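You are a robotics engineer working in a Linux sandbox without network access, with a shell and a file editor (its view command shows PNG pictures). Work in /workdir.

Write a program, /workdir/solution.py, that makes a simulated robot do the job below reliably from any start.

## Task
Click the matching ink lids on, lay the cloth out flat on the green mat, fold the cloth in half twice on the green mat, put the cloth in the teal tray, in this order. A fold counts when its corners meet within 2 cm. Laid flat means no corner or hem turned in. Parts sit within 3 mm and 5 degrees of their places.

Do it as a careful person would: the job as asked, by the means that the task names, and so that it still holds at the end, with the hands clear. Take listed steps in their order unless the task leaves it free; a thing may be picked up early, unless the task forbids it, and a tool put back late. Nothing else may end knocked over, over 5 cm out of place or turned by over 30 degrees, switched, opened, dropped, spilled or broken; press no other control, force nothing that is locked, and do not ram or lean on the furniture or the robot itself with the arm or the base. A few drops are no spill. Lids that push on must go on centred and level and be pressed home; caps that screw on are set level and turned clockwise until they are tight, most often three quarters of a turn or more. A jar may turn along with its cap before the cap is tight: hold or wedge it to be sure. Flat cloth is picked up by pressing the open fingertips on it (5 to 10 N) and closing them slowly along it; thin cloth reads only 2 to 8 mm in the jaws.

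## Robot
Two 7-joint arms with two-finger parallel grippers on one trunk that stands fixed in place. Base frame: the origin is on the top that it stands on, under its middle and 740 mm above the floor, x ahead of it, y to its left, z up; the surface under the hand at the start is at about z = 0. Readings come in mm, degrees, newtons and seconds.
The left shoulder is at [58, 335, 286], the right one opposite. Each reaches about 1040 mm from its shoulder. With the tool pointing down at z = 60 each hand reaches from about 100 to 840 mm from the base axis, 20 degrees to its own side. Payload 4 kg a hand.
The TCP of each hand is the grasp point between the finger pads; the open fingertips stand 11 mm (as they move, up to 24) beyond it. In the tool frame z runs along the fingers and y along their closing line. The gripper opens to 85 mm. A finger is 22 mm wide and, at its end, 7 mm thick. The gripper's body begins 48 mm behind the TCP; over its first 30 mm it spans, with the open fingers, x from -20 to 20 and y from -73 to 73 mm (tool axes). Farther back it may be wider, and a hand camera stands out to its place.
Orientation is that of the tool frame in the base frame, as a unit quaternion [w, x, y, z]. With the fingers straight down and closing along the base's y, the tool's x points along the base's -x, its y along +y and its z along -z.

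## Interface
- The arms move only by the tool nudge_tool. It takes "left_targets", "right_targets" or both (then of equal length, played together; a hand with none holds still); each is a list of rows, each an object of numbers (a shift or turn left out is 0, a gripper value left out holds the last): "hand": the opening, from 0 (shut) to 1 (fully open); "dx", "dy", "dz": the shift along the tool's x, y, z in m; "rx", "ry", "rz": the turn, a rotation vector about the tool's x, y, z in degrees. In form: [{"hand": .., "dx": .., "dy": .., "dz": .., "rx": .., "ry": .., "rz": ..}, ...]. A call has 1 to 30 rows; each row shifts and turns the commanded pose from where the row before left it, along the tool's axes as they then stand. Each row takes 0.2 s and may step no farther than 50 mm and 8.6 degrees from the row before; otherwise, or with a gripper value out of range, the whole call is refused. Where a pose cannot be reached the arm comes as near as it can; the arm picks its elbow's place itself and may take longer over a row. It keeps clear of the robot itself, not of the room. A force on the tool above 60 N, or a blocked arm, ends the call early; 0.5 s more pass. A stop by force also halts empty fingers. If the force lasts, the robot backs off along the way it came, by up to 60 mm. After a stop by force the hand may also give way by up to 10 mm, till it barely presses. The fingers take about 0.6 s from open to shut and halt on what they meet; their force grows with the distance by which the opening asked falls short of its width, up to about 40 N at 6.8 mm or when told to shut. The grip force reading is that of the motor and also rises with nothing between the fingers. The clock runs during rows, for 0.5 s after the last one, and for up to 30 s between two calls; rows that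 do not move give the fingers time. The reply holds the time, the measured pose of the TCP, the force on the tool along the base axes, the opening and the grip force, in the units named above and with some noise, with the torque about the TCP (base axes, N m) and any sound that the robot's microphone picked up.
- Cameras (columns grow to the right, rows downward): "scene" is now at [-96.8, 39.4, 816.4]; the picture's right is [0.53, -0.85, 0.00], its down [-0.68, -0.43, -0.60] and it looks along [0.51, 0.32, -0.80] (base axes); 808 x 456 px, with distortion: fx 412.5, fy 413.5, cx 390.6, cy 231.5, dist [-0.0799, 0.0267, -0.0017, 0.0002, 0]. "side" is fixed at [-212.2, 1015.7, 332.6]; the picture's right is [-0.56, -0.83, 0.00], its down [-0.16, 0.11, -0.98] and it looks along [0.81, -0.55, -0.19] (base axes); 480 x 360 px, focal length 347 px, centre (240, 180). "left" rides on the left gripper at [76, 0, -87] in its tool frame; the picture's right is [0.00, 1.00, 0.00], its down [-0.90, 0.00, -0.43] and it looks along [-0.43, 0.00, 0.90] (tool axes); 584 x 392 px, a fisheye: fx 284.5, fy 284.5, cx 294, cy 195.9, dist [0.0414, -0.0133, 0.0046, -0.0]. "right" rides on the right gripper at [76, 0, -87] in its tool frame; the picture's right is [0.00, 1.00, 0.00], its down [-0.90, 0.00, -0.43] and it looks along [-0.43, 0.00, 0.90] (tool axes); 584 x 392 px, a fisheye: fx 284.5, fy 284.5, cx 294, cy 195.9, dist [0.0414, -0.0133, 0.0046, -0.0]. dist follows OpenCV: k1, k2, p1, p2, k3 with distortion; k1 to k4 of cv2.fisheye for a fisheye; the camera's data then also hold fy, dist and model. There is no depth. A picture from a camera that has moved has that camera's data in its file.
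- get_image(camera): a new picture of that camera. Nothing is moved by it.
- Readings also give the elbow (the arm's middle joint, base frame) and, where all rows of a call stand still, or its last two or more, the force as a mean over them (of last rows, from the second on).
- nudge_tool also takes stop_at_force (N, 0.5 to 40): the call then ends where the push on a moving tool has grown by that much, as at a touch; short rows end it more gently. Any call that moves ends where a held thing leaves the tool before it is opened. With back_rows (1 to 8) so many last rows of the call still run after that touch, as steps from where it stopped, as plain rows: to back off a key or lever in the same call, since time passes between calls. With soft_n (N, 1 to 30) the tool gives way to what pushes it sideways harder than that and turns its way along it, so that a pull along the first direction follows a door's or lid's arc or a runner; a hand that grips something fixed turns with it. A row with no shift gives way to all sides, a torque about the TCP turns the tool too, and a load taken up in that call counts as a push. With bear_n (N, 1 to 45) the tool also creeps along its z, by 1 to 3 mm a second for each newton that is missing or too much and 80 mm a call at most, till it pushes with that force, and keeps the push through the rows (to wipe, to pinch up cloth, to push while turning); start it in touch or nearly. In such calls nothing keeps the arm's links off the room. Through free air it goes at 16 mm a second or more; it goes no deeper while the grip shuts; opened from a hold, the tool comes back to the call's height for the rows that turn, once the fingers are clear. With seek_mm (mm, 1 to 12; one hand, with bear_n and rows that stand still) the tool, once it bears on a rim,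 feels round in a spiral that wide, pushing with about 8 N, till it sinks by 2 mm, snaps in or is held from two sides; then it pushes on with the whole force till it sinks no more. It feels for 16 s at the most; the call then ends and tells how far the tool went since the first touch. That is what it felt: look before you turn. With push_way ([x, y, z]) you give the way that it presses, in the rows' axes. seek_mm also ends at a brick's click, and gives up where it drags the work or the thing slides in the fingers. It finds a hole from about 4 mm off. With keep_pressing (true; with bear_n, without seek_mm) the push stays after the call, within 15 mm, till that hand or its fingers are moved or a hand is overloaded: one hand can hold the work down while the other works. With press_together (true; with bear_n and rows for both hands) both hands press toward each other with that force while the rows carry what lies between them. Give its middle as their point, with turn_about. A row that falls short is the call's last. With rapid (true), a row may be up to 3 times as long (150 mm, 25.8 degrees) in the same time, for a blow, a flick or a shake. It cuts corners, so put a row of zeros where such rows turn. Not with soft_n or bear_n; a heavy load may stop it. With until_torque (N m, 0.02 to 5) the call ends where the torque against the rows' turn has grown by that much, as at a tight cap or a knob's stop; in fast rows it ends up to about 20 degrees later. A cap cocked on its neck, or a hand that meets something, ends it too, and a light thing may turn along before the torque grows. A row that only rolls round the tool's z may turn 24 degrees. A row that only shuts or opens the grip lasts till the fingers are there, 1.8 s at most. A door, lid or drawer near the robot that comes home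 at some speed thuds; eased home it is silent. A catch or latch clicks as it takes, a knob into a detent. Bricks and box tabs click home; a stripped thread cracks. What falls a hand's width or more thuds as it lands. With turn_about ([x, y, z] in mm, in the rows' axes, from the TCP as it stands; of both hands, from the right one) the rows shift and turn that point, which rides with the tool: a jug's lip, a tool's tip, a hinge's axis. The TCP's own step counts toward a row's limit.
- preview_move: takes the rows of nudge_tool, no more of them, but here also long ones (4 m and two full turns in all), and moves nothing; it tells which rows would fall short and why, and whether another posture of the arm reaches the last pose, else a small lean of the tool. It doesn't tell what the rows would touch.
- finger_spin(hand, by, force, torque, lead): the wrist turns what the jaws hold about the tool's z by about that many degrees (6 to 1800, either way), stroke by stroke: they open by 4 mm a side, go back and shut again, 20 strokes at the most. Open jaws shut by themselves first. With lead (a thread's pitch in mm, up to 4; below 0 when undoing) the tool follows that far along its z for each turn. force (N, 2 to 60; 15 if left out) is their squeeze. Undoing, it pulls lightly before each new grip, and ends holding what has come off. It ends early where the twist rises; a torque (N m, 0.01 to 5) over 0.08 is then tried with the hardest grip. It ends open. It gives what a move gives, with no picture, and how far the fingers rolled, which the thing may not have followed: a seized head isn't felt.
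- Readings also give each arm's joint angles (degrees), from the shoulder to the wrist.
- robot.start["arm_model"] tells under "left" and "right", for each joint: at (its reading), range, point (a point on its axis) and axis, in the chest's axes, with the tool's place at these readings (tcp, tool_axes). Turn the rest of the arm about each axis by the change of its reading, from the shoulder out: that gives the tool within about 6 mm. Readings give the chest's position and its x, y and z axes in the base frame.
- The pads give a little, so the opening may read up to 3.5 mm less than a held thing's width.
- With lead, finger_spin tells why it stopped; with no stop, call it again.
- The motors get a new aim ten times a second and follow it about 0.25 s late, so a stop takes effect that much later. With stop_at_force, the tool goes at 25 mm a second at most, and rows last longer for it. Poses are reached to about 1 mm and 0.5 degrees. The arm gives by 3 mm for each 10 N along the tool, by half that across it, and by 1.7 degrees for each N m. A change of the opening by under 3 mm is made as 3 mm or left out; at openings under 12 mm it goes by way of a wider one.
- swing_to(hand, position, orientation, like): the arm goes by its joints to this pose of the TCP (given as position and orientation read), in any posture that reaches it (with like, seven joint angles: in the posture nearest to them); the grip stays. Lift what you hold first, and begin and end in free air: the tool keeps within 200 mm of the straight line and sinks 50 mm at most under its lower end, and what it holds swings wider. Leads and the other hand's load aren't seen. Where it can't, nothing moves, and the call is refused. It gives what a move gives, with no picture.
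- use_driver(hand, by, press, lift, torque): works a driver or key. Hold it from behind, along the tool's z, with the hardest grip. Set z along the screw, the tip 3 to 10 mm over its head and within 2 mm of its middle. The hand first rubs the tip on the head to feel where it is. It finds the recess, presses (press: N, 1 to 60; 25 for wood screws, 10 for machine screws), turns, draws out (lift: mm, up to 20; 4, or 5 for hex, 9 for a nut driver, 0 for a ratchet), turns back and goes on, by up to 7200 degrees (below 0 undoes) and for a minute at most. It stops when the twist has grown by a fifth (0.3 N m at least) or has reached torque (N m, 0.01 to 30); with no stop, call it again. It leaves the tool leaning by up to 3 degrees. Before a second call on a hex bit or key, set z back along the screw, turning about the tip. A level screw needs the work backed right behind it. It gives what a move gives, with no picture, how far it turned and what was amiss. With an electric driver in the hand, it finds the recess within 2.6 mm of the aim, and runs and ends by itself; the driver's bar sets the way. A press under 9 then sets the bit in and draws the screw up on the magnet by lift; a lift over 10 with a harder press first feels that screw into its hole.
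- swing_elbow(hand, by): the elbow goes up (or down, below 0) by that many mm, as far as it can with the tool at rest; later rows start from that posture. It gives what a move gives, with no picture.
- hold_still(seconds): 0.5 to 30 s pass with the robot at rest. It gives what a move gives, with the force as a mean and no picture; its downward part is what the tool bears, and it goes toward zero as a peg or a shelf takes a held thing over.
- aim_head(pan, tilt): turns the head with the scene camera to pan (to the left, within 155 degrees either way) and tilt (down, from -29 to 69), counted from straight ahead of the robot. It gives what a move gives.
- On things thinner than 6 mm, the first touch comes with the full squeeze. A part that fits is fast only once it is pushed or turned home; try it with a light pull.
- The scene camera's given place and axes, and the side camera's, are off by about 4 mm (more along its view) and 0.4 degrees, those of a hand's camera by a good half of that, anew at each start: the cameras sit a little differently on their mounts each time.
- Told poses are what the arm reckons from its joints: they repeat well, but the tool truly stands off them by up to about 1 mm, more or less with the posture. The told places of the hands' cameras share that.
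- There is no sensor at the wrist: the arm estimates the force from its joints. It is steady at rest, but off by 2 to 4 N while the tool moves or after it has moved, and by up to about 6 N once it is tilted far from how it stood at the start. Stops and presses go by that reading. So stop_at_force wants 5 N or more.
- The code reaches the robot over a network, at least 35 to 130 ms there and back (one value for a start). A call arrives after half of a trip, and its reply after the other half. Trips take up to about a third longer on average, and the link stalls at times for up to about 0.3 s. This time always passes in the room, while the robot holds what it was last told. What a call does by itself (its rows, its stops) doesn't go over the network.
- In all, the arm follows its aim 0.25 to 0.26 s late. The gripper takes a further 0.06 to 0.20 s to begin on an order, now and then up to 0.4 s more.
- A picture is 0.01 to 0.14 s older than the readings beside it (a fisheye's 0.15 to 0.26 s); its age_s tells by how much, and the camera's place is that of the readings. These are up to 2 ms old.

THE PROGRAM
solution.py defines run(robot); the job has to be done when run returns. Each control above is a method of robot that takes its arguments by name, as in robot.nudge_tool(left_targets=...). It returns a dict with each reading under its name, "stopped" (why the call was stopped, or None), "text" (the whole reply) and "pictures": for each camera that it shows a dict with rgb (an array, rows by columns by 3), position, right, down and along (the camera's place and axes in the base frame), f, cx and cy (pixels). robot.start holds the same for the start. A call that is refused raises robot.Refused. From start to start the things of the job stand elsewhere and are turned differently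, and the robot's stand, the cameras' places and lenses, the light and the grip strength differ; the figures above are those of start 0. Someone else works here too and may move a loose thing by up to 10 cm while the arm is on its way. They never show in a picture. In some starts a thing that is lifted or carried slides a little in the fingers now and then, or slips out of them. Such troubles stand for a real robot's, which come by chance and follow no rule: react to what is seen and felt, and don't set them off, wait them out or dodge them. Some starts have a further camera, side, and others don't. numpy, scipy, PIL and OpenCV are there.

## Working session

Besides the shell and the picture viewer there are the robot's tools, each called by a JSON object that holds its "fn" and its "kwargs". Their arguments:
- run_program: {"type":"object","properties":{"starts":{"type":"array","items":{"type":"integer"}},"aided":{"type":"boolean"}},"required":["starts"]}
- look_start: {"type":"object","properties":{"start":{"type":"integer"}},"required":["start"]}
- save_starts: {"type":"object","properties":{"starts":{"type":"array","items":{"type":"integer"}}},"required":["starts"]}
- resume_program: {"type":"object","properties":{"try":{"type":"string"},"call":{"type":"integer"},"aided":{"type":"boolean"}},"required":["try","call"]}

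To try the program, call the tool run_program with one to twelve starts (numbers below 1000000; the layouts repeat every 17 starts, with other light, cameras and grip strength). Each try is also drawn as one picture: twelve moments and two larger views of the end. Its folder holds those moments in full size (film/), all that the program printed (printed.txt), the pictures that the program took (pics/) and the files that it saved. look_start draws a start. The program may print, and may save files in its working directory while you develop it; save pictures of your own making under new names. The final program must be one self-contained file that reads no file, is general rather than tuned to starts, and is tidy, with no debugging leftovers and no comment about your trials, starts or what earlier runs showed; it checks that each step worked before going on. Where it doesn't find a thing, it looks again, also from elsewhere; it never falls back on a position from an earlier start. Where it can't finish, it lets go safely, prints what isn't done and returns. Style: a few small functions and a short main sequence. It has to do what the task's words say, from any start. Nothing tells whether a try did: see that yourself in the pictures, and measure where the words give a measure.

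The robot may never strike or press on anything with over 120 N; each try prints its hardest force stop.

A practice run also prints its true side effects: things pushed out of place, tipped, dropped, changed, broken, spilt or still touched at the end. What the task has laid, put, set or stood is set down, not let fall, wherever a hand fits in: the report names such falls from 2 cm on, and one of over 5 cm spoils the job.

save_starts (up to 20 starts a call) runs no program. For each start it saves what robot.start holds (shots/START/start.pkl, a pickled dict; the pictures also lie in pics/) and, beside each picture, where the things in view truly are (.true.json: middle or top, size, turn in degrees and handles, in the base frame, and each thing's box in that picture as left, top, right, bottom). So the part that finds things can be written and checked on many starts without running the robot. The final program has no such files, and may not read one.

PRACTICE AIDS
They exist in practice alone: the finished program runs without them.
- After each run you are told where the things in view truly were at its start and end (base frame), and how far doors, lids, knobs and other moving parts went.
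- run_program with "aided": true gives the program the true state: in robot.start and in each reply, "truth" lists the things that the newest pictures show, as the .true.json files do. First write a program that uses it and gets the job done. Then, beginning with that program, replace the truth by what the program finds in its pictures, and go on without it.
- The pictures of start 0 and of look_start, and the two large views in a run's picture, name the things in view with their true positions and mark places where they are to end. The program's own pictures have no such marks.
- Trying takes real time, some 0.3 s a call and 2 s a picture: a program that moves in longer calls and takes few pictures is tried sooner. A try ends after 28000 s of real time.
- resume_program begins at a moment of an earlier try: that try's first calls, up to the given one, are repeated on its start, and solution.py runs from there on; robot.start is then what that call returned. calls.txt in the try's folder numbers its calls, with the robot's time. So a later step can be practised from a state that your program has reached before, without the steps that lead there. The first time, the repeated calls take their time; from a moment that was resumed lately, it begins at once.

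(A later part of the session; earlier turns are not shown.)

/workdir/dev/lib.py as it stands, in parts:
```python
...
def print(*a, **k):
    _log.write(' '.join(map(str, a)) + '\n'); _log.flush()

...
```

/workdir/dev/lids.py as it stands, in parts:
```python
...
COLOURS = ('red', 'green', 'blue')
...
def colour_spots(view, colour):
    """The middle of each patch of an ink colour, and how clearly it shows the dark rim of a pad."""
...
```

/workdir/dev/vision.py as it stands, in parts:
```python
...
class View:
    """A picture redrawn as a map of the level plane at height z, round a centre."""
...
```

{"fn": "run_program", "kwargs": {"starts": [0,1,2,4,5,7,8,9,11,13,14,16]}}

```text
start 0: the program ran to its end; ended at 169 s after 95 calls; force stops 0; side effects: none; picture: runs/012_start0/film.png
truly, at the start (base frame, mm): ink pad block middle [408.0, 327.0, 13.0], turned -143.0 degrees; red ink pad lid middle [235.0, 298.0, 8.0], turned -52.0 degrees; green ink pad lid middle [386.0, 438.0, 8.0], turned -139.0 degrees; blue ink pad lid middle [290.0, 369.0, 8.0], turned 104.0 degrees; cloth middle [532.0, 186.0, 18.0], its own corners [[568.0, 146.0, 3.0], [477.0, 78.0, 9.0], [415.0, 255.0, 1.0], [614.0, 254.0, 40.0]], 28% lying open; green mat top [677.0, 500.0, 2.0], turned -135.0 degrees; cloth tray top [847.0, 781.0, 4.0], turned -138.0 degrees
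truly, at the end (base frame, mm): ink pad block middle [403.0, 334.0, 13.0], turned -145.0 degrees; red ink pad lid middle [456.0, 371.0, 25.0], turned -56.0 degrees; green ink pad lid middle [403.0, 334.0, 25.0], turned -145.0 degrees; blue ink pad lid middle [351.0, 298.0, 25.0], turned 125.0 degrees; cloth middle [532.0, 186.0, 18.0], its own corners [[568.0, 146.0, 3.0], [477.0, 78.0, 9.0], [415.0, 255.0, 1.0], [614.0, 254.0, 40.0]], 28% lying open; green mat top [677.0, 500.0, 2.0], turned -135.0 degrees; cloth tray top [847.0, 781.0, 4.0], turned -138.0 degrees; teal tray middle [847.0, 781.0, 13.0], turned -138.0 degrees

start 1: the program ran to its end; ended at 125 s after 77 calls; force stops 0; side effects: none; picture: runs/012_start1/film.png
truly, at the start (base frame, mm): ink pad block middle [363.0, 317.0, 13.0], turned 52.0 degrees; red ink pad lid middle [507.0, 352.0, 8.0], turned 130.0 degrees; green ink pad lid middle [449.0, 441.0, 9.0], turned -60.0 degrees; blue ink pad lid middle [233.0, 311.0, 8.0], turned -33.0 degrees; cloth middle [550.0, 144.0, 18.0], its own corners [[617.0, 91.0, 1.0], [548.0, 20.0, 1.0], [426.0, 128.0, 15.0], [573.0, 268.0, 2.0]], 36% lying open; green mat top [677.0, 500.0, 2.0], turned -135.0 degrees; cloth tray top [901.0, 737.0, 4.0], turned -135.0 degrees
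truly, at the end (base frame, mm): ink pad block middle [368.0, 323.0, 13.0], turned 51.0 degrees; red ink pad lid middle [327.0, 273.0, 25.0], turned 141.0 degrees; green ink pad lid middle [368.0, 323.0, 25.0], turned -40.0 degrees; blue ink pad lid middle [408.0, 373.0, 25.0], turned 50.0 degrees; cloth middle [550.0, 144.0, 18.0], its own corners [[617.0, 91.0, 1.0], [548.0, 20.0, 1.0], [426.0, 128.0, 15.0], [573.0, 268.0, 2.0]], 36% lying open; green mat top [677.0, 500.0, 2.0], turned -135.0 degrees; cloth tray top [901.0, 737.0, 4.0], turned -135.0 degrees; teal tray middle [901.0, 737.0, 13.0], turned -135.0 degrees
FAILED these pads are still bare: ['red']

start 2: the program ran to its end; ended at 100 s after 69 calls; force stops 0; side effects: none; picture: runs/012_start2/film.png
truly, at the start (base frame, mm): ink pad block middle [448.0, 412.0, 14.0], turned -151.0 degrees; red ink pad lid middle [294.0, 367.0, 8.0], turned -138.0 degrees; green ink pad lid middle [371.0, 479.0, 8.0], turned 5.0 degrees; blue ink pad lid middle [190.0, 344.0, 8.0], turned -15.0 degrees; cloth middle [503.0, 239.0, 19.0], its own corners [[552.0, 176.0, 1.0], [464.0, 150.0, 3.0], [380.0, 269.0, 22.0], [561.0, 263.0, 3.0]], 23% lying open; green mat top [641.0, 535.0, 2.0], turned -135.0 degrees; cloth tray top [830.0, 792.0, 4.0], turned -133.0 degrees
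truly, at the end (base frame, mm): ink pad block middle [450.0, 425.0, 14.0], turned -151.0 degrees; red ink pad lid middle [505.0, 456.0, 28.0], turned -152.0 degrees; green ink pad lid middle [449.0, 425.0, 27.0], turned 29.0 degrees; blue ink pad lid middle [393.0, 394.0, 26.0], turned 30.0 degrees; cloth middle [503.0, 239.0, 19.0], its own corners [[552.0, 176.0, 1.0], [464.0, 150.0, 3.0], [380.0, 269.0, 22.0], [561.0, 263.0, 3.0]], 23% lying open; green mat top [641.0, 535.0, 2.0], turned -135.0 degrees; cloth tray top [830.0, 792.0, 4.0], turned -133.0 degrees; teal tray middle [830.0, 792.0, 13.0], turned -133.0 degrees

start 4: the program ran to its end; ended at 127 s after 79 calls; force stops 0; side effects: none; picture: runs/012_start4/film.png
truly, at the start (base frame, mm): ink pad block middle [404.0, 295.0, 13.0], turned -137.0 degrees; red ink pad lid middle [287.0, 338.0, 8.0], turned 115.0 degrees; green ink pad lid middle [426.0, 419.0, 8.0], turned -146.0 degrees; blue ink pad lid middle [328.0, 399.0, 8.0], turned 117.0 degrees; cloth middle [553.0, 163.0, 17.0], its own corners [[583.0, 116.0, 3.0], [492.0, 55.0, 20.0], [439.0, 244.0, 17.0], [622.0, 190.0, 38.0]], 26% lying open; green mat top [677.0, 500.0, 2.0], turned -135.0 degrees; cloth tray top [878.0, 755.0, 4.0], turned -138.0 degrees
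truly, at the end (base frame, mm): ink pad block middle [408.0, 308.0, 13.0], turned -135.0 degrees; red ink pad lid middle [454.0, 353.0, 25.0], turned 134.0 degrees; green ink pad lid middle [408.0, 308.0, 25.0], turned -135.0 degrees; blue ink pad lid middle [363.0, 263.0, 25.0], turned 135.0 degrees; cloth middle [553.0, 163.0, 17.0], its own corners [[583.0, 116.0, 3.0], [492.0, 55.0, 20.0], [439.0, 244.0, 17.0], [622.0, 190.0, 38.0]], 26% lying open; green mat top [677.0, 500.0, 2.0], turned -135.0 degrees; cloth tray top [878.0, 755.0, 4.0], turned -138.0 degrees; teal tray middle [878.0, 755.0, 13.0], turned -138.0 degrees

start 5: the program ran to its end; ended at 155 s after 97 calls; force stops 0; side effects: none; picture: runs/012_start5/film.png
truly, at the start (base frame, mm): ink pad block middle [419.0, 309.0, 13.0], turned -136.0 degrees; red ink pad lid middle [306.0, 335.0, 8.0], turned 18.0 degrees; green ink pad lid middle [405.0, 440.0, 8.0], turned -148.0 degrees; blue ink pad lid middle [335.0, 404.0, 8.0], turned 142.0 degrees; cloth middle [570.0, 156.0, 17.0], its own corners [[628.0, 110.0, 1.0], [542.0, 54.0, 1.0], [456.0, 177.0, 9.0], [624.0, 246.0, 3.0]], 33% lying open; green mat top [677.0, 500.0, 2.0], turned -135.0 degrees; cloth tray top [885.0, 737.0, 4.0], turned -135.0 degrees
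truly, at the end (base frame, mm): ink pad block middle [409.0, 320.0, 13.0], turned -135.0 degrees; red ink pad lid middle [454.0, 365.0, 25.0], turned 45.0 degrees; green ink pad lid middle [409.0, 320.0, 25.0], turned -45.0 degrees; blue ink pad lid middle [363.0, 275.0, 25.0], turned 136.0 degrees; cloth middle [570.0, 156.0, 17.0], its own corners [[628.0, 110.0, 1.0], [542.0, 54.0, 1.0], [456.0, 177.0, 9.0], [624.0, 246.0, 3.0]], 33% lying open; green mat top [677.0, 500.0, 2.0], turned -135.0 degrees; cloth tray top [885.0, 737.0, 4.0], turned -135.0 degrees; teal tray middle [885.0, 737.0, 13.0], turned -135.0 degrees

start 7: the program ran to its end; ended at 117 s after 74 calls; force stops 0; side effects: none; picture: runs/012_start7/film.png
truly, at the start (base frame, mm): ink pad block middle [414.0, 316.0, 13.0], turned 54.0 degrees; red ink pad lid middle [252.0, 330.0, 8.0], turned 32.0 degrees; green ink pad lid middle [414.0, 436.0, 8.0], turned -145.0 degrees; blue ink pad lid middle [362.0, 386.0, 8.0], turned -162.0 degrees; cloth middle [538.0, 204.0, 19.0], its own corners [[587.0, 141.0, 1.0], [499.0, 115.0, 3.0], [416.0, 234.0, 22.0], [596.0, 227.0, 3.0]], 23% lying open; green mat top [677.0, 500.0, 2.0], turned -135.0 degrees; cloth tray top [885.0, 737.0, 4.0], turned -135.0 degrees
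truly, at the end (base frame, mm): ink pad block middle [419.0, 328.0, 13.0], turned 56.0 degrees; red ink pad lid middle [383.0, 275.0, 25.0], turned 56.0 degrees; green ink pad lid middle [419.0, 328.0, 25.0], turned -34.0 degrees; blue ink pad lid middle [455.0, 381.0, 25.0], turned -125.0 degrees; cloth middle [538.0, 204.0, 19.0], its own corners [[587.0, 141.0, 1.0], [499.0, 115.0, 3.0], [416.0, 234.0, 22.0], [596.0, 227.0, 3.0]], 23% lying open; green mat top [677.0, 500.0, 2.0], turned -135.0 degrees; cloth tray top [885.0, 737.0, 4.0], turned -135.0 degrees; teal tray middle [885.0, 737.0, 13.0], turned -135.0 degrees

start 8: the program ran to its end; ended at 109 s after 74 calls; force stops 0; side effects: none; picture: runs/012_start8/film.png
truly, at the start (base frame, mm): ink pad block middle [417.0, 302.0, 13.0], turned -133.0 degrees; red ink pad lid middle [298.0, 323.0, 8.0], turned 101.0 degrees; green ink pad lid middle [417.0, 412.0, 8.0], turned 107.0 degrees; blue ink pad lid middle [339.0, 392.0, 8.0], turned -154.0 degrees; cloth middle [592.0, 162.0, 18.0], its own corners [[632.0, 98.0, 1.0], [537.0, 74.0, 1.0], [471.0, 209.0, 1.0], [685.0, 295.0, 20.0]], 32% lying open; green mat top [677.0, 500.0, 2.0], turned -135.0 degrees; cloth tray top [893.0, 745.0, 4.0], turned -135.0 degrees
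truly, at the end (base frame, mm): ink pad block middle [405.0, 312.0, 13.0], turned -132.0 degrees; red ink pad lid middle [448.0, 359.0, 25.0], turned 137.0 degrees; green ink pad lid middle [405.0, 312.0, 25.0], turned 138.0 degrees; blue ink pad lid middle [362.0, 265.0, 25.0], turned -131.0 degrees; cloth middle [592.0, 162.0, 18.0], its own corners [[632.0, 98.0, 1.0], [537.0, 74.0, 1.0], [471.0, 209.0, 1.0], [685.0, 295.0, 20.0]], 32% lying open; green mat top [677.0, 500.0, 2.0], turned -135.0 degrees; cloth tray top [893.0, 745.0, 4.0], turned -135.0 degrees; teal tray middle [893.0, 745.0, 13.0], turned -135.0 degrees
FAILED these pads are still bare: ['blue']

start 9: the program ran to its end; ended at 104 s after 85 calls; force stops 0; side effects: none; picture: runs/012_start9/film.png
truly, at the start (base frame, mm): ink pad block middle [502.0, 384.0, 14.0], turned -114.0 degrees; red ink pad lid middle [327.0, 316.0, 8.0], turned -136.0 degrees; green ink pad lid middle [408.0, 451.0, 8.0], turned 137.0 degrees; blue ink pad lid middle [285.0, 251.0, 8.0], turned -65.0 degrees; cloth middle [538.0, 204.0, 19.0], its own corners [[587.0, 141.0, 1.0], [499.0, 115.0, 3.0], [416.0, 234.0, 22.0], [596.0, 227.0, 3.0]], 23% lying open; green mat top [677.0, 500.0, 2.0], turned -135.0 degrees; cloth tray top [885.0, 737.0, 4.0], turned -135.0 degrees
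truly, at the end (base frame, mm): ink pad block middle [504.0, 391.0, 14.0], turned -112.0 degrees; red ink pad lid middle [528.0, 450.0, 28.0], turned -113.0 degrees; green ink pad lid middle [504.0, 391.0, 27.0], turned 158.0 degrees; blue ink pad lid middle [480.0, 332.0, 26.0], turned -22.0 degrees; cloth middle [538.0, 204.0, 19.0], its own corners [[587.0, 141.0, 1.0], [499.0, 115.0, 3.0], [416.0, 234.0, 22.0], [596.0, 227.0, 3.0]], 23% lying open; green mat top [677.0, 500.0, 2.0], turned -135.0 degrees; cloth tray top [885.0, 737.0, 4.0], turned -135.0 degrees; teal tray middle [885.0, 737.0, 13.0], turned -135.0 degrees
FAILED these pads are still bare: ['blue']

start 11: the program ran to its end; ended at 157 s after 98 calls; force stops 0; side effects: none; picture: runs/012_start11/film.png
truly, at the start (base frame, mm): ink pad block middle [373.0, 261.0, 13.0], turned -135.0 degrees; red ink pad lid middle [254.0, 317.0, 8.0], turned 170.0 degrees; green ink pad lid middle [352.0, 401.0, 8.0], turned -54.0 degrees; blue ink pad lid middle [328.0, 337.0, 8.0], turned -130.0 degrees; cloth middle [542.0, 132.0, 21.0], its own corners [[608.0, 92.0, 3.0], [525.0, 32.0, 1.0], [418.0, 123.0, 15.0], [590.0, 238.0, 2.0]], 28% lying open; green mat top [641.0, 464.0, 2.0], turned -135.0 degrees; cloth tray top [840.0, 727.0, 4.0], turned -136.0 degrees
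truly, at the end (base frame, mm): ink pad block middle [386.0, 262.0, 13.0], turned -134.0 degrees; red ink pad lid middle [430.0, 307.0, 25.0], turned -134.0 degrees; green ink pad lid middle [386.0, 262.0, 25.0], turned -44.0 degrees; blue ink pad lid middle [341.0, 216.0, 25.0], turned -134.0 degrees; cloth middle [542.0, 132.0, 21.0], its own corners [[608.0, 92.0, 3.0], [525.0, 32.0, 1.0], [418.0, 123.0, 15.0], [590.0, 238.0, 2.0]], 28% lying open; green mat top [641.0, 464.0, 2.0], turned -135.0 degrees; cloth tray top [840.0, 727.0, 4.0], turned -136.0 degrees; teal tray middle [840.0, 727.0, 13.0], turned -136.0 degrees

start 13: the program ran to its end; ended at 164 s after 85 calls; force stops 0; side effects: none; picture: runs/012_start13/film.png
truly, at the start (base frame, mm): ink pad block middle [385.0, 306.0, 13.0], turned -141.0 degrees; red ink pad lid middle [287.0, 339.0, 8.0], turned -144.0 degrees; green ink pad lid middle [400.0, 450.0, 8.0], turned -148.0 degrees; blue ink pad lid middle [337.0, 394.0, 8.0], turned 126.0 degrees; cloth middle [538.0, 204.0, 19.0], its own corners [[587.0, 141.0, 1.0], [499.0, 115.0, 3.0], [416.0, 234.0, 22.0], [596.0, 227.0, 3.0]], 23% lying open; green mat top [677.0, 500.0, 2.0], turned -135.0 degrees; cloth tray top [885.0, 737.0, 4.0], turned -135.0 degrees
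truly, at the end (base frame, mm): ink pad block middle [376.0, 323.0, 13.0], turned -141.0 degrees; red ink pad lid middle [425.0, 364.0, 25.0], turned -141.0 degrees; green ink pad lid middle [376.0, 323.0, 25.0], turned -141.0 degrees; blue ink pad lid middle [326.0, 283.0, 25.0], turned 130.0 degrees; cloth middle [538.0, 204.0, 19.0], its own corners [[587.0, 141.0, 1.0], [499.0, 115.0, 3.0], [416.0, 234.0, 22.0], [596.0, 227.0, 3.0]], 23% lying open; green mat top [677.0, 500.0, 2.0], turned -135.0 degrees; cloth tray top [885.0, 737.0, 4.0], turned -135.0 degrees; teal tray middle [885.0, 737.0, 13.0], turned -135.0 degrees
FAILED these pads are still bare: ['blue']

start 14: the program ran to its end; ended at 120 s after 86 calls; force stops 0; side effects: none; picture: runs/012_start14/film.png
truly, at the start (base frame, mm): ink pad block middle [311.0, 273.0, 13.0], turned 50.0 degrees; red ink pad lid middle [243.0, 337.0, 8.0], turned -35.0 degrees; green ink pad lid middle [328.0, 430.0, 8.0], turned -135.0 degrees; blue ink pad lid middle [281.0, 387.0, 8.0], turned -133.0 degrees; cloth middle [468.0, 204.0, 19.0], its own corners [[517.0, 141.0, 1.0], [428.0, 115.0, 3.0], [345.0, 234.0, 22.0], [525.0, 227.0, 3.0]], 23% lying open; green mat top [606.0, 500.0, 2.0], turned -135.0 degrees; cloth tray top [783.0, 780.0, 4.0], turned -137.0 degrees
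truly, at the end (base frame, mm): ink pad block middle [323.0, 278.0, 13.0], turned 49.0 degrees; red ink pad lid middle [280.0, 230.0, 25.0], turned 49.0 degrees; green ink pad lid middle [323.0, 278.0, 25.0], turned -133.0 degrees; blue ink pad lid middle [365.0, 326.0, 25.0], turned -132.0 degrees; cloth middle [468.0, 204.0, 19.0], its own corners [[517.0, 141.0, 1.0], [428.0, 115.0, 3.0], [345.0, 234.0, 22.0], [525.0, 227.0, 3.0]], 23% lying open; green mat top [606.0, 500.0, 2.0], turned -135.0 degrees; cloth tray top [783.0, 780.0, 4.0], turned -137.0 degrees; teal tray middle [783.0, 780.0, 13.0], turned -137.0 degrees

start 16: the program ran to its end; ended at 97 s after 69 calls; force stops 0; side effects: none; picture: runs/012_start16/film.png
truly, at the start (base frame, mm): ink pad block middle [407.0, 379.0, 14.0], turned -131.0 degrees; red ink pad lid middle [226.0, 326.0, 8.0], turned 40.0 degrees; green ink pad lid middle [372.0, 494.0, 8.0], turned -165.0 degrees; blue ink pad lid middle [287.0, 415.0, 8.0], turned 7.0 degrees; cloth middle [503.0, 239.0, 19.0], its own corners [[552.0, 176.0, 1.0], [464.0, 150.0, 3.0], [380.0, 269.0, 22.0], [561.0, 263.0, 3.0]], 23% lying open; green mat top [641.0, 535.0, 2.0], turned -135.0 degrees; cloth tray top [850.0, 772.0, 4.0], turned -135.0 degrees
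truly, at the end (base frame, mm): ink pad block middle [406.0, 386.0, 14.0], turned -132.0 degrees; red ink pad lid middle [449.0, 434.0, 27.0], turned 47.0 degrees; green ink pad lid middle [406.0, 386.0, 26.0], turned -133.0 degrees; blue ink pad lid middle [363.0, 339.0, 25.0], turned 48.0 degrees; cloth middle [503.0, 239.0, 19.0], its own corners [[552.0, 176.0, 1.0], [464.0, 150.0, 3.0], [380.0, 269.0, 22.0], [561.0, 263.0, 3.0]], 23% lying open; green mat top [641.0, 535.0, 2.0], turned -135.0 degrees; cloth tray top [850.0, 772.0, 4.0], turned -135.0 degrees; teal tray middle [850.0, 772.0, 13.0], turned -135.0 degrees
```

```bash
cd /workdir; for s in 0 1 2 4 5 7 8 9 11 13 14 16; do echo == $s $(grep -E "TROUBLE|first touch|left the tool|thud" runs/012_start$s/log.txt | sed -E "s/.*first touch: (\[[^]]*\]).*(row [0-9]+ \(left hand\): .{25}).*/\1 \2|/; s/row . \(left hand\): //; s/^(\[[0-9]+\] t=[0-9.]+).*left the tool.*/\1 LEFT/" | cut -c1-110); done; grep -v picture runs/012_start16/log.txt | sed 's/"left joints[^"]*"//' | cut -c1-260 | head -32
```

```text
== 0 [-1.3, 5.5, -1.0] it sank and bears again, | [-5.0, 0.9, -1.0] it sank and bears again, | [53] t=93.1 l n=6 p=[360.7, 301.6, 43.2, 36.1, -3.1, 0.1] F=[-3.1, 1.5, 8.9] w=38.9 gf=39.7 ["left joints allo [60] t=116.8 l n=6 p=[358.0, 306.2, 43.2, 36.1, -3.0, -0.1] F=[-4.2, -0.8, 9.1] w=38.9 gf=39.8 ["left joints a TROUBLE the blue lid did not click [-4.3, -5.1, -1.0] it sank and bears again, |
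== 1 [-3.5, 2.0, -7.6] it sank and bears again, | [1.1, 0.7, -8.1] it sank and bears again, | [-1.5, 3.3, -8.6] it sank and bears again, | [-0.3, 6.8, -1.1] it sank and bears again, |
== 2 [-1.5, 7.6, -1.0] it sank and bears again, | [0.2, 2.1, -1.0] it sank and bears again, | [0.0, 5.5, -0.9] it sank and bears again, |
== 4 [-2.4, 6.2, -1.0] it sank and bears again, | [38] t=72.3 l n=6 p=[409.0, 306.1, 43.3, 44.8, -0.1, 0.1] F=[-4.1, 1.6, 7.5] w=39.1 gf=34.1 ["left joints allo [-4.6, 2.8, -1.0] it sank and bears again, | [4.2, 0.1, -0.9] it sank and bears again, |
== 5 [-3.5, -2.0, -7.5] it sank and bears again, | [36] t=62.2 l n=6 p=[422.1, 316.0, 43.2, 45.0, 0.0, 0.1] F=[-3.4, 6.6, 9.5] w=38.9 gf=44.0 ["left joints allow [43] t=86.4 l n=6 p=[417.2, 320.8, 41.1, 45.0, -0.4, 0.0] F=[-3.3, -0.1, 9.2] w=38.9 gf=42.6 ["left joints all TROUBLE the green lid did not click [-3.4, -1.4, -7.8] it sank and bears again, | [-0.8, 0.8, -7.5] it sank and bears again, |
== 7 [17] t=38.6 l n=6 p=[384.3, 269.8, 45.8, 54.6, -11.8, -0.0] F=[-2.4, 4.2, 7.4] w=39.2 gf=31.0 ["left joints al [0.7, 3.3, -1.0] it sank and bears again, | [-3.1, 0.3, -7.6] it sank and bears again, | [-0.4, 6.2, -0.9] it sank and bears again, |
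== 8 [-3.6, 0.5, -6.9] it sank and bears again, | [34] t=58.1 l n=6 p=[413.4, 309.5, 43.0, 48.3, -0.7, -0.1] F=[-1.5, -1.9, 9.9] w=39.4 gf=44.5 ["left joints al [-3.9, 0.5, -7.9] it sank and bears again, | [-5.8, 0.0, -1.1] it sank and bears again, |
== 9 TROUBLE the red lid or pad is no longer where it was [-1.4, 5.2, -1.1] it sank and bears again, | [0.7, 1.6, -0.8] it sank and bears again, | [0.1, -0.6, -0.9] it sank and bears again, |
== 11 [16] t=39.2 l n=6 p=[427.1, 311.1, 44.2, 45.1, -9.9, 0.1] F=[-3.0, 4.5, 7.5] w=39.2 gf=21.0 ["left joints allo [-2.2, 2.7, -7.8] it sank and bears again, | TROUBLE the green lid was missed [-4.4, 1.5, -7.7] it sank and bears again, | [76] t=128.9 l n=6 p=[337.8, 220.0, 42.7, 45.0, -0.0, 0.0] F=[-0.5, 0.9, 8.2] w=38.9 gf=20.0 ["left joints all [3.4, -2.4, -1.1] it sank and bears again, |
== 13 [-2.9, 6.1, -1.0] it sank and bears again, | [37] t=77.1 l n=6 p=[388.0, 319.0, 42.9, 39.9, 0.1, 0.3] F=[-6.1, 2.3, 8.4] w=38.7 gf=26.9 ["left joints allow [1.3, 2.6, -1.0] it sank and bears again, | [64] t=126.0 l n=6 p=[335.9, 284.1, 42.8, 39.8, -0.4, 0.0] F=[-4.5, -3.7, 9.3] w=38.7 gf=26.9 ["left joints al [-7.5, -2.4, -1.0] it sank and bears again, |
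== 14 [2.1, 4.5, -0.9] it sank and bears again, | TROUBLE the green lid or pad is no longer where it was [2.7, -0.6, -1.0] it sank and bears again, | [4.0, 4.4, -1.0] it sank and bears again, |
== 16 [-1.6, 3.0, -1.0] it sank and bears again, | [-0.3, -0.4, -1.0] it sank and bears again, | [2.7, 2.8, -0.9] it sank and bears again, |
[1] t=4.9 l n=21 p=[449.9, 419.8, 283.1, 20.2, 0.1, 0.1] F=[0.1, 0.1, -0.4] w=85.1 gf=0.1 r n=21 p=[330.0, -200.0, 243.6, 20.0, 0.3, 0.3] F=[-0.3, 0.8, 1.2] w=85.1 gf=0.0 [, "right joints allow a turn about the tool's z of: [170.0, -180.0]"]
[2] t=5.9 l n=2 p=[450.0, 419.8, 283.9, 20.2, 0.1, 0.1] F=[0.1, 0.4, 0.3] w=85.1 gf=0.0 []
   ink ({'red': array([448.92626728, 429.04608295]), 'green': array([406.75647668, 381.39378238]), 'blue': array([365.25286416, 334.88379705])}, {'red': array([232.13087675, 332.29034307]), 'green': array([374.69265367, 495.19715142]), 'blue': array([291.56419
[4] t=8.5 l n=7 p=[235.8, 331.6, 116.7, -0.7, -13.9, 0.1] F=[0.0, -0.2, -0.7] w=52.4 gf=0.1 []
[5] t=9.5 l n=2 p=[221.8, 332.2, 71.5, -0.6, -14.0, 0.0] F=[0.5, 1.5, -0.4] w=52.4 gf=0.0 []
   fit red [226.1, 327.7, 36.8] [0.85, 1.0, 1.0]
[7] t=11.4 l n=5 p=[220.3, 308.3, 71.7, 36.9, -18.0, -0.1] F=[-0.3, 3.0, -0.7] w=52.4 gf=0.0 []
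   fit red [224.8, 326.8, 39.5] [0.91, 1.0, 1.0]
[9] t=12.5 l n=1 p=[229.5, 329.2, 50.4, 39.7, -19.4, 0.1] F=[0.0, -0.4, -1.0] w=52.4 gf=0.1 []
[10] t=14.1 l n=5 p=[229.7, 329.7, 27.4, 39.6, -19.3, 0.2] F=[-1.1, -0.1, -0.4] w=52.4 gf=0.0 []
[11] t=15.8 l n=1 p=[229.8, 329.9, 27.3, 39.6, -19.1, 0.2] F=[-1.2, 1.0, 0.1] w=38.9 gf=26.7 []
[12] t=18.3 l n=9 p=[424.7, 401.2, 71.6, 48.6, -19.2, -0.0] F=[-1.8, 0.0, -0.2] w=38.9 gf=27.0 []
[13] t=19.1 l n=1 p=[424.8, 401.3, 72.0, 48.6, -19.1, -0.1] F=[-1.4, 0.4, -1.3] w=38.9 gf=26.6 []
   fit red [447.4, 427.1, 48.3] [0.93, 0.99, 1.0]
[15] t=20.8 l n=4 p=[451.6, 431.0, 57.1, 48.6, -19.2, -0.0] F=[0.7, 0.7, 0.0] w=38.9 gf=27.2 []
[16] t=22.9 l n=8 p=[451.5, 431.6, 47.2, 48.6, -19.1, -0.1] F=[0.9, 1.0, 2.0] w=38.9 gf=26.7 [, "stopped in row 8 (left hand): the force on the tool changed by as much as was asked; the commanded pose now lies on the row's line, as far along as the tool got"]
   resync left [0.8, 0.9, 5.4, 0.3, -0.1, -0.1]
[17] t=30.5 l n=6 p=[450.0, 434.6, 45.8, 48.4, -18.7, 0.0] F=[0.0, 0.7, -0.4] w=38.9 gf=27.3 [, 'the left tool went since the first touch: [-1.6, 3.0, -1.0]', 'heard: snap', 'stopped in row 6 (left hand): it sank and bears again, or is held from two sides; the
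[18] t=31.3 l n=1 p=[450.1, 434.5, 45.9, 48.4, -18.7, 0.0] F=[-0.6, 0.8, -1.2] w=38.9 gf=27.0 []
[19] t=32.5 l n=1 p=[450.1, 434.5, 45.8, 48.4, -18.7, 0.0] F=[0.6, 0.2, -1.6] w=54.0 gf=0.1 []
[20] t=33.5 l n=2 p=[450.1, 434.3, 99.9, 48.3, -18.5, -0.2] F=[-0.5, 1.3, -2.6] w=54.0 gf=0.1 []
[21] t=35.3 l n=6 p=[450.6, 420.5, 284.2, 20.1, -0.1, -0.3] F=[-0.2, 0.6, -1.6] w=54.3 gf=0.0 []
   ink ({'red': array([442.44021025, 431.75032852]), 'green': array([403.8109029 , 385.48807496]), 'blue': array([362.04418985, 338.37479542])}, {'green': array([373.90787402, 494.49055118]), 'blue': array([291.11747851, 418.21919771])}, ['green', 'blue'])
[23] t=37.5 l n=5 p=[374.0, 494.1, 114.1, 26.5, -0.2, -0.3] F=[0.8, -0.4, -0.5] w=51.2 gf=0.0 []
[24] t=38.5 l n=2 p=[336.5, 475.5, 69.4, 27.0, -0.1, -0.3] F=[1.8, -0.1, -0.8] w=51.2 gf=0.1 []
   fit green [370.4, 495.0, 14.1] [0.94, 1.0, 1.0]
[26] t=39.8 l n=2 p=[329.8, 484.4, 69.4, 13.9, -0.3, -0.2] F=[1.1, -0.5, -1.6] w=51.2 gf=0.1 []
   fit green [371.7, 495.6, 13.9] [0.96, 1.0, 1.0]
[28] t=41.0 l n=2 p=[372.1, 494.6, 48.3, 14.0, -0.4, -0.2] F=[-0.9, 0.0, -0.1] w=51.2 gf=0.0 []
[29] t=42.6 l n=5 p=[371.9, 494.7, 24.2, 14.1, -0.3, -0.2] F=[0.9, 1.6, 0.5] w=51.2 gf=0.2 []
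[30] t=44.3 l n=1 p=[372.0, 494.7, 24.5, 14.1, -0.3, -0.2] F=[1.0, 1.6, 0.5] w=39.2 gf=26.5 []
[31] t=46.4 l n=7 p=[376.6, 353.0, 69.6, 48.9, -0.0, -0.1] F=[1.3, 1.7, -0.9] w=39.2 gf=26.5 []
```

```bash
cd /workdir; for s in 9 11 14; do echo == $s; grep -B12 -A4 TROUBLE runs/012_start$s/log.txt | grep -v "picture\|  ink" | sed 's/"left joints[^"]*"//' | cut -c1-200; done; echo == 1;  grep -B3 -A22 -m1 "left the tool\|fit red" runs/012_start1/log.txt | grep -v "picture\|  ink" | cut -c1-150 | head -20
cat > dev/trim.py <<'EOF'
import os,glob,json,sys
os.chdir('/tmp')
exec(''.join(open('/workdir/dev/'+f).read() for f in ('core.py','vision.py','lids.py')))
os.chdir('/workdir')
for d in sorted(glob.glob('runs/012_*')):
    fs=[f for f in sorted(glob.glob(d+'/look*left.pkl')) if abs(pickle.load(open(f,'rb'))[2]['left_position'][2]-284)<2 and abs(pickle.load(open(f,'rb'))[2]['left_position'][0]-450)<3]
    o=[]
    for f in (fs[0],fs[-1]):
        cam,T,_=pickle.load(open(f,'rb')); v=View(cam,(450,350),400,17,1.5)
        o.append([[round(float(s[1]),2) for s in colour_spots(v,c)] for c in COLOURS])
    print(d[9:],*o)
EOF
python3 dev/trim.py
```

```text
== 9
[4] t=8.0 l n=6 p=[329.4, 319.5, 113.8, -3.2, 0.1, 0.0] F=[0.8, -0.6, -0.4] w=52.5 gf=0.1 []
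[5] t=9.0 l n=2 p=[293.8, 321.4, 69.3, -3.1, 0.1, -0.2] F=[-2.5, 1.4, 1.0] w=52.5 gf=0.0 []
   fit red [325.4, 316.7, 43.6] [0.98, 0.99, 1.0]
[7] t=10.9 l n=6 p=[296.1, 287.8, 68.5, 43.9, 0.3, 0.0] F=[-1.8, -0.3, 0.7] w=52.5 gf=0.0 []
[9] t=11.7 l n=1 p=[292.8, 309.5, 68.6, 43.7, 0.1, -0.1] F=[-1.4, -0.4, -0.2] w=52.5 gf=0.2 []
[11] t=12.7 l n=2 p=[300.3, 264.0, 68.7, 43.8, 0.3, 0.1] F=[1.2, 0.7, -0.5] w=52.5 gf=0.1 []
TROUBLE the red lid or pad is no longer where it was
[13] t=14.0 l n=1 p=[300.0, 264.2, 68.5, 43.7, 0.3, 0.0] F=[1.1, 0.8, -0.6] w=55.2 gf=0.0 []
[14] t=14.8 l n=1 p=[299.4, 264.1, 99.2, 43.7, 0.3, -0.1] F=[-0.6, 0.9, 1.2] w=55.2 gf=0.1 []
[15] t=16.8 l n=7 p=[450.6, 420.4, 283.7, 20.3, -0.1, -0.3] F=[0.4, -0.5, 0.2] w=55.2 gf=0.1 []
== 11
[30] t=57.5 l n=5 p=[354.8, 404.1, 114.4, 13.1, -0.1, -0.1] F=[0.9, 0.6, 1.1] w=51.1 gf=0.1 []
[31] t=58.5 l n=2 p=[313.9, 394.2, 69.4, 13.1, -0.0, -0.1] F=[0.9, 1.2, -0.1] w=51.1 gf=0.1 []
   fit green [350.9, 399.5, 36.8] [0.89, 1.0, 1.0]
[33] t=60.0 l n=3 p=[317.1, 374.1, 69.6, 36.7, -0.0, -0.1] F=[1.5, 0.4, 0.6] w=51.1 gf=0.1 []
   fit green [351.4, 399.7, 36.4] [0.9, 1.0, 1.0]
[35] t=61.4 l n=2 p=[351.1, 399.8, 48.8, 36.3, -0.1, -0.1] F=[0.6, -0.6, 0.7] w=51.1 gf=0.1 []
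[36] t=63.0 l n=5 p=[351.4, 398.9, 24.1, 36.3, -0.1, -0.1] F=[1.1, -0.2, 0.9] w=51.1 gf=0.0 []
[37] t=64.2 l n=1 p=[351.5, 399.1, 25.3, 36.4, -0.0, -0.1] F=[0.6, -1.4, 1.8] w=0.0 gf=17.2 []
TROUBLE the green lid was missed
[38] t=65.5 l n=1 p=[351.5, 399.1, 25.3, 36.4, -0.0, -0.1] F=[0.8, -1.4, 1.8] w=54.7 gf=0.0 []
[39] t=66.5 l n=2 p=[350.9, 399.4, 99.9, 36.4, 0.1, -0.1] F=[2.4, 0.3, -2.0] w=54.7 gf=0.0 []
[40] t=68.5 l n=6 p=[449.8, 420.1, 284.3, 20.0, 0.2, -0.2] F=[0.1, -1.1, 0.6] w=54.7 gf=0.1 []
== 14
[24] t=38.3 l n=5 p=[325.1, 431.5, 114.7, 20.0, -0.1, -0.3] F=[0.8, 1.2, -0.6] w=51.2 gf=0.1 []
[25] t=39.3 l n=2 p=[285.9, 417.6, 70.4, 20.0, -0.0, -0.2] F=[0.3, 0.3, -0.1] w=51.2 gf=0.0 []
   fit green [331.1, 430.5, 46.2] [0.74, 1.0, 1.0]
[27] t=40.9 l n=4 p=[302.2, 400.5, 69.6, 46.4, 0.0, -0.3] F=[0.1, 1.6, -0.7] w=51.2 gf=0.1 []
   fit green [332.0, 433.1, 45.0] [0.54, 1.0, 1.0]
[29] t=42.0 l n=1 p=[295.1, 423.1, 69.6, 46.3, -0.0, -0.4] F=[0.0, 1.4, -0.8] w=51.2 gf=0.0 []
   fit green [330.3, 434.9, 45.2] [0.54, 1.0, 1.0]
[31] t=43.2 l n=2 p=[306.6, 377.1, 69.4, 46.3, 0.2, -0.2] F=[0.6, 0.7, -0.5] w=51.2 gf=0.1 []
TROUBLE the green lid or pad is no longer where it was
[33] t=44.6 l n=1 p=[306.4, 377.2, 70.4, 46.3, 0.0, -0.3] F=[0.6, 0.7, -0.3] w=54.0 gf=0.1 []
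[34] t=45.4 l n=1 p=[307.5, 377.0, 100.5, 46.3, 0.1, -0.4] F=[1.4, -0.2, 0.0] w=54.0 gf=0.1 []
[35] t=47.3 l n=6 p=[449.9, 420.7, 284.0, 19.9, 0.1, -0.1] F=[1.1, 0.6, 0.2] w=54.0 gf=0.1 []
== 1
[4] t=8.7 l n=5 p=[507.1, 350.4, 116.9, 2.1, 0.0, 0.1] F=[0.5, -2.6, -1.9] w=52.4 gf=0.1 ["left joints allow a turn about the tool's z of: [230.0, -23
[5] t=9.8 l n=2 p=[464.9, 348.8, 71.8, 2.1, -0.1, 0.1] F=[-2.0, -1.8, 0.3] w=52.4 gf=0.0 ["left joints allow a turn about the tool's z of: [240.0, -24
   fit red [507.6, 348.1, 40.7] [0.93, 1.0, 1.0]
[7] t=12.5 l n=5 p=[475.1, 321.2, 71.1, 40.7, -0.1, -0.2] F=[-0.8, -2.0, -0.5] w=52.4 gf=0.1 ["left joints allow a turn about the tool's z of: [280.0,
   fit red [508.9, 349.6, 40.7] [0.9, 1.0, 1.0]
[9] t=14.6 l n=2 p=[508.9, 349.1, 50.7, 40.7, 0.0, -0.3] F=[-0.5, -2.5, 0.6] w=52.4 gf=0.0 ["left joints allow a turn about the tool's z of: [270.0, -
[10] t=16.2 l n=5 p=[508.2, 348.9, 26.3, 40.7, -0.1, -0.2] F=[-0.6, -1.7, 0.0] w=52.4 gf=0.1 ["left joints allow a turn about the tool's z of: [270.0,
[11] t=17.7 l n=1 p=[508.1, 348.9, 26.5, 40.7, -0.0, -0.1] F=[-0.5, -1.7, 0.1] w=39.1 gf=27.4 ["left joints allow a turn about the tool's z of: [270.0
[12] t=20.4 l n=10 p=[301.1, 234.1, 71.6, 51.4, -0.3, -0.0] F=[0.1, -3.0, -0.8] w=39.1 gf=27.6 ["left joints allow a turn about the tool's z of: [330.
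[13] t=21.2 l n=1 p=[301.4, 234.2, 71.6, 51.3, -0.3, -0.0] F=[0.6, -2.9, -1.4] w=39.1 gf=27.8 ["left joints allow a turn about the tool's z of: [330.0
   fit red [325.8, 264.8, 51.3] [0.9, 1.0, 1.0]
[15] t=22.9 l n=4 p=[325.3, 264.5, 56.9, 51.4, -0.3, -0.0] F=[-0.6, -1.3, -1.1] w=39.1 gf=27.2 ["left joints allow a turn about the tool's z of: [320.
[16] t=24.6 l n=8 p=[325.3, 264.3, 51.5, 51.4, -0.3, -0.0] F=[0.0, -1.3, 1.1] w=39.1 gf=27.3 ["left joints allow a turn about the tool's z of: [320.0,
   resync left [-0.5, -0.5, 12.5, 0.1, -0.3, -0.0]
[17] t=29.4 l n=6 p=[321.8, 266.0, 43.6, 51.4, -0.0, -0.1] F=[-0.9, -2.0, -0.5] w=39.1 gf=27.7 ["left joints allow a turn about the tool's z of: [320.
[18] t=30.2 l n=1 p=[321.8, 266.0, 43.6, 51.4, -0.1, -0.2] F=[-0.8, -2.3, -1.3] w=39.1 gf=27.6 ["left joints allow a turn about the tool's z of: [320.
[19] t=31.4 l n=1 p=[321.8, 266.0, 43.5, 51.4, -0.0, -0.1] F=[-0.6, -1.6, -1.8] w=54.1 gf=0.0 ["left joints allow a turn about the tool's z of: [320.0
[20] t=32.6 l n=2 p=[321.7, 265.7, 99.5, 51.4, -0.1, -0.2] F=[-1.3, -2.1, -2.5] w=54.1 gf=0.1 ["left joints allow a turn about the tool's z of: [340.0
[21] t=34.7 l n=7 p=[450.2, 420.6, 284.5, 20.0, -0.2, -0.1] F=[0.7, -2.2, -0.3] w=54.1 gf=0.1 ["left joints allow a turn about the tool's z of: [190.0
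[23] t=36.7 l n=4 p=[451.3, 439.8, 114.8, 14.9, 0.0, 0.1] F=[1.5, -5.2, -1.3] w=51.3 gf=0.1 ["left joints allow a turn about the tool's z of: [240.0, 
start0 [[0.01, 0.29], [0.01, 0.41], [0.01, 0.48]] [[0.01], [0.01], [0.01]]
start1 [[0.0, 0.33], [0.01, 0.4], [0.0, 0.31]] [[0.09], [0.01], [0.01]]
start11 [[0.01, 0.31], [0.01, 0.47], [0.01]] [[0.01], [0.01], []]
start13 [[0.01, 0.34], [0.01, 0.47], [0.01, 0.53]] [[0.01], [0.02], [0.13]]
start14 [[0.0, 0.19], [0.0, 0.33], [0.0, 0.29]] [[], [], [0.0]]
start16 [[0.0, 0.32], [0.0, 0.41], [0.0, 0.39]] [[0.0], [0.0], [0.0]]
start2 [[0.01, 0.24], [0.0, 0.34], [0.0, 0.42]] [[0.0], [0.0], [0.0]]
start4 [[0.02, 0.35], [0.02, 0.44], [0.01, 0.48]] [[0.02], [0.02], [0.05]]
start5 [[0.01, 0.33], [0.01, 0.43], [0.01, 0.54]] [[0.01], [0.02], [0.02]]
start7 [[0.01, 0.3], [0.02, 0.33], [0.01, 0.39]] [[0.01], [0.01], [0.01]]
start8 [[0.01, 0.29], [0.02, 0.36], [0.01, 0.43]] [[0.02], [0.02], [0.16]]
start9 [[0.01, 0.14], [0.24, 0.01], [0.01, 0.23]] [[0.01], [0.04], [0.07]]
```

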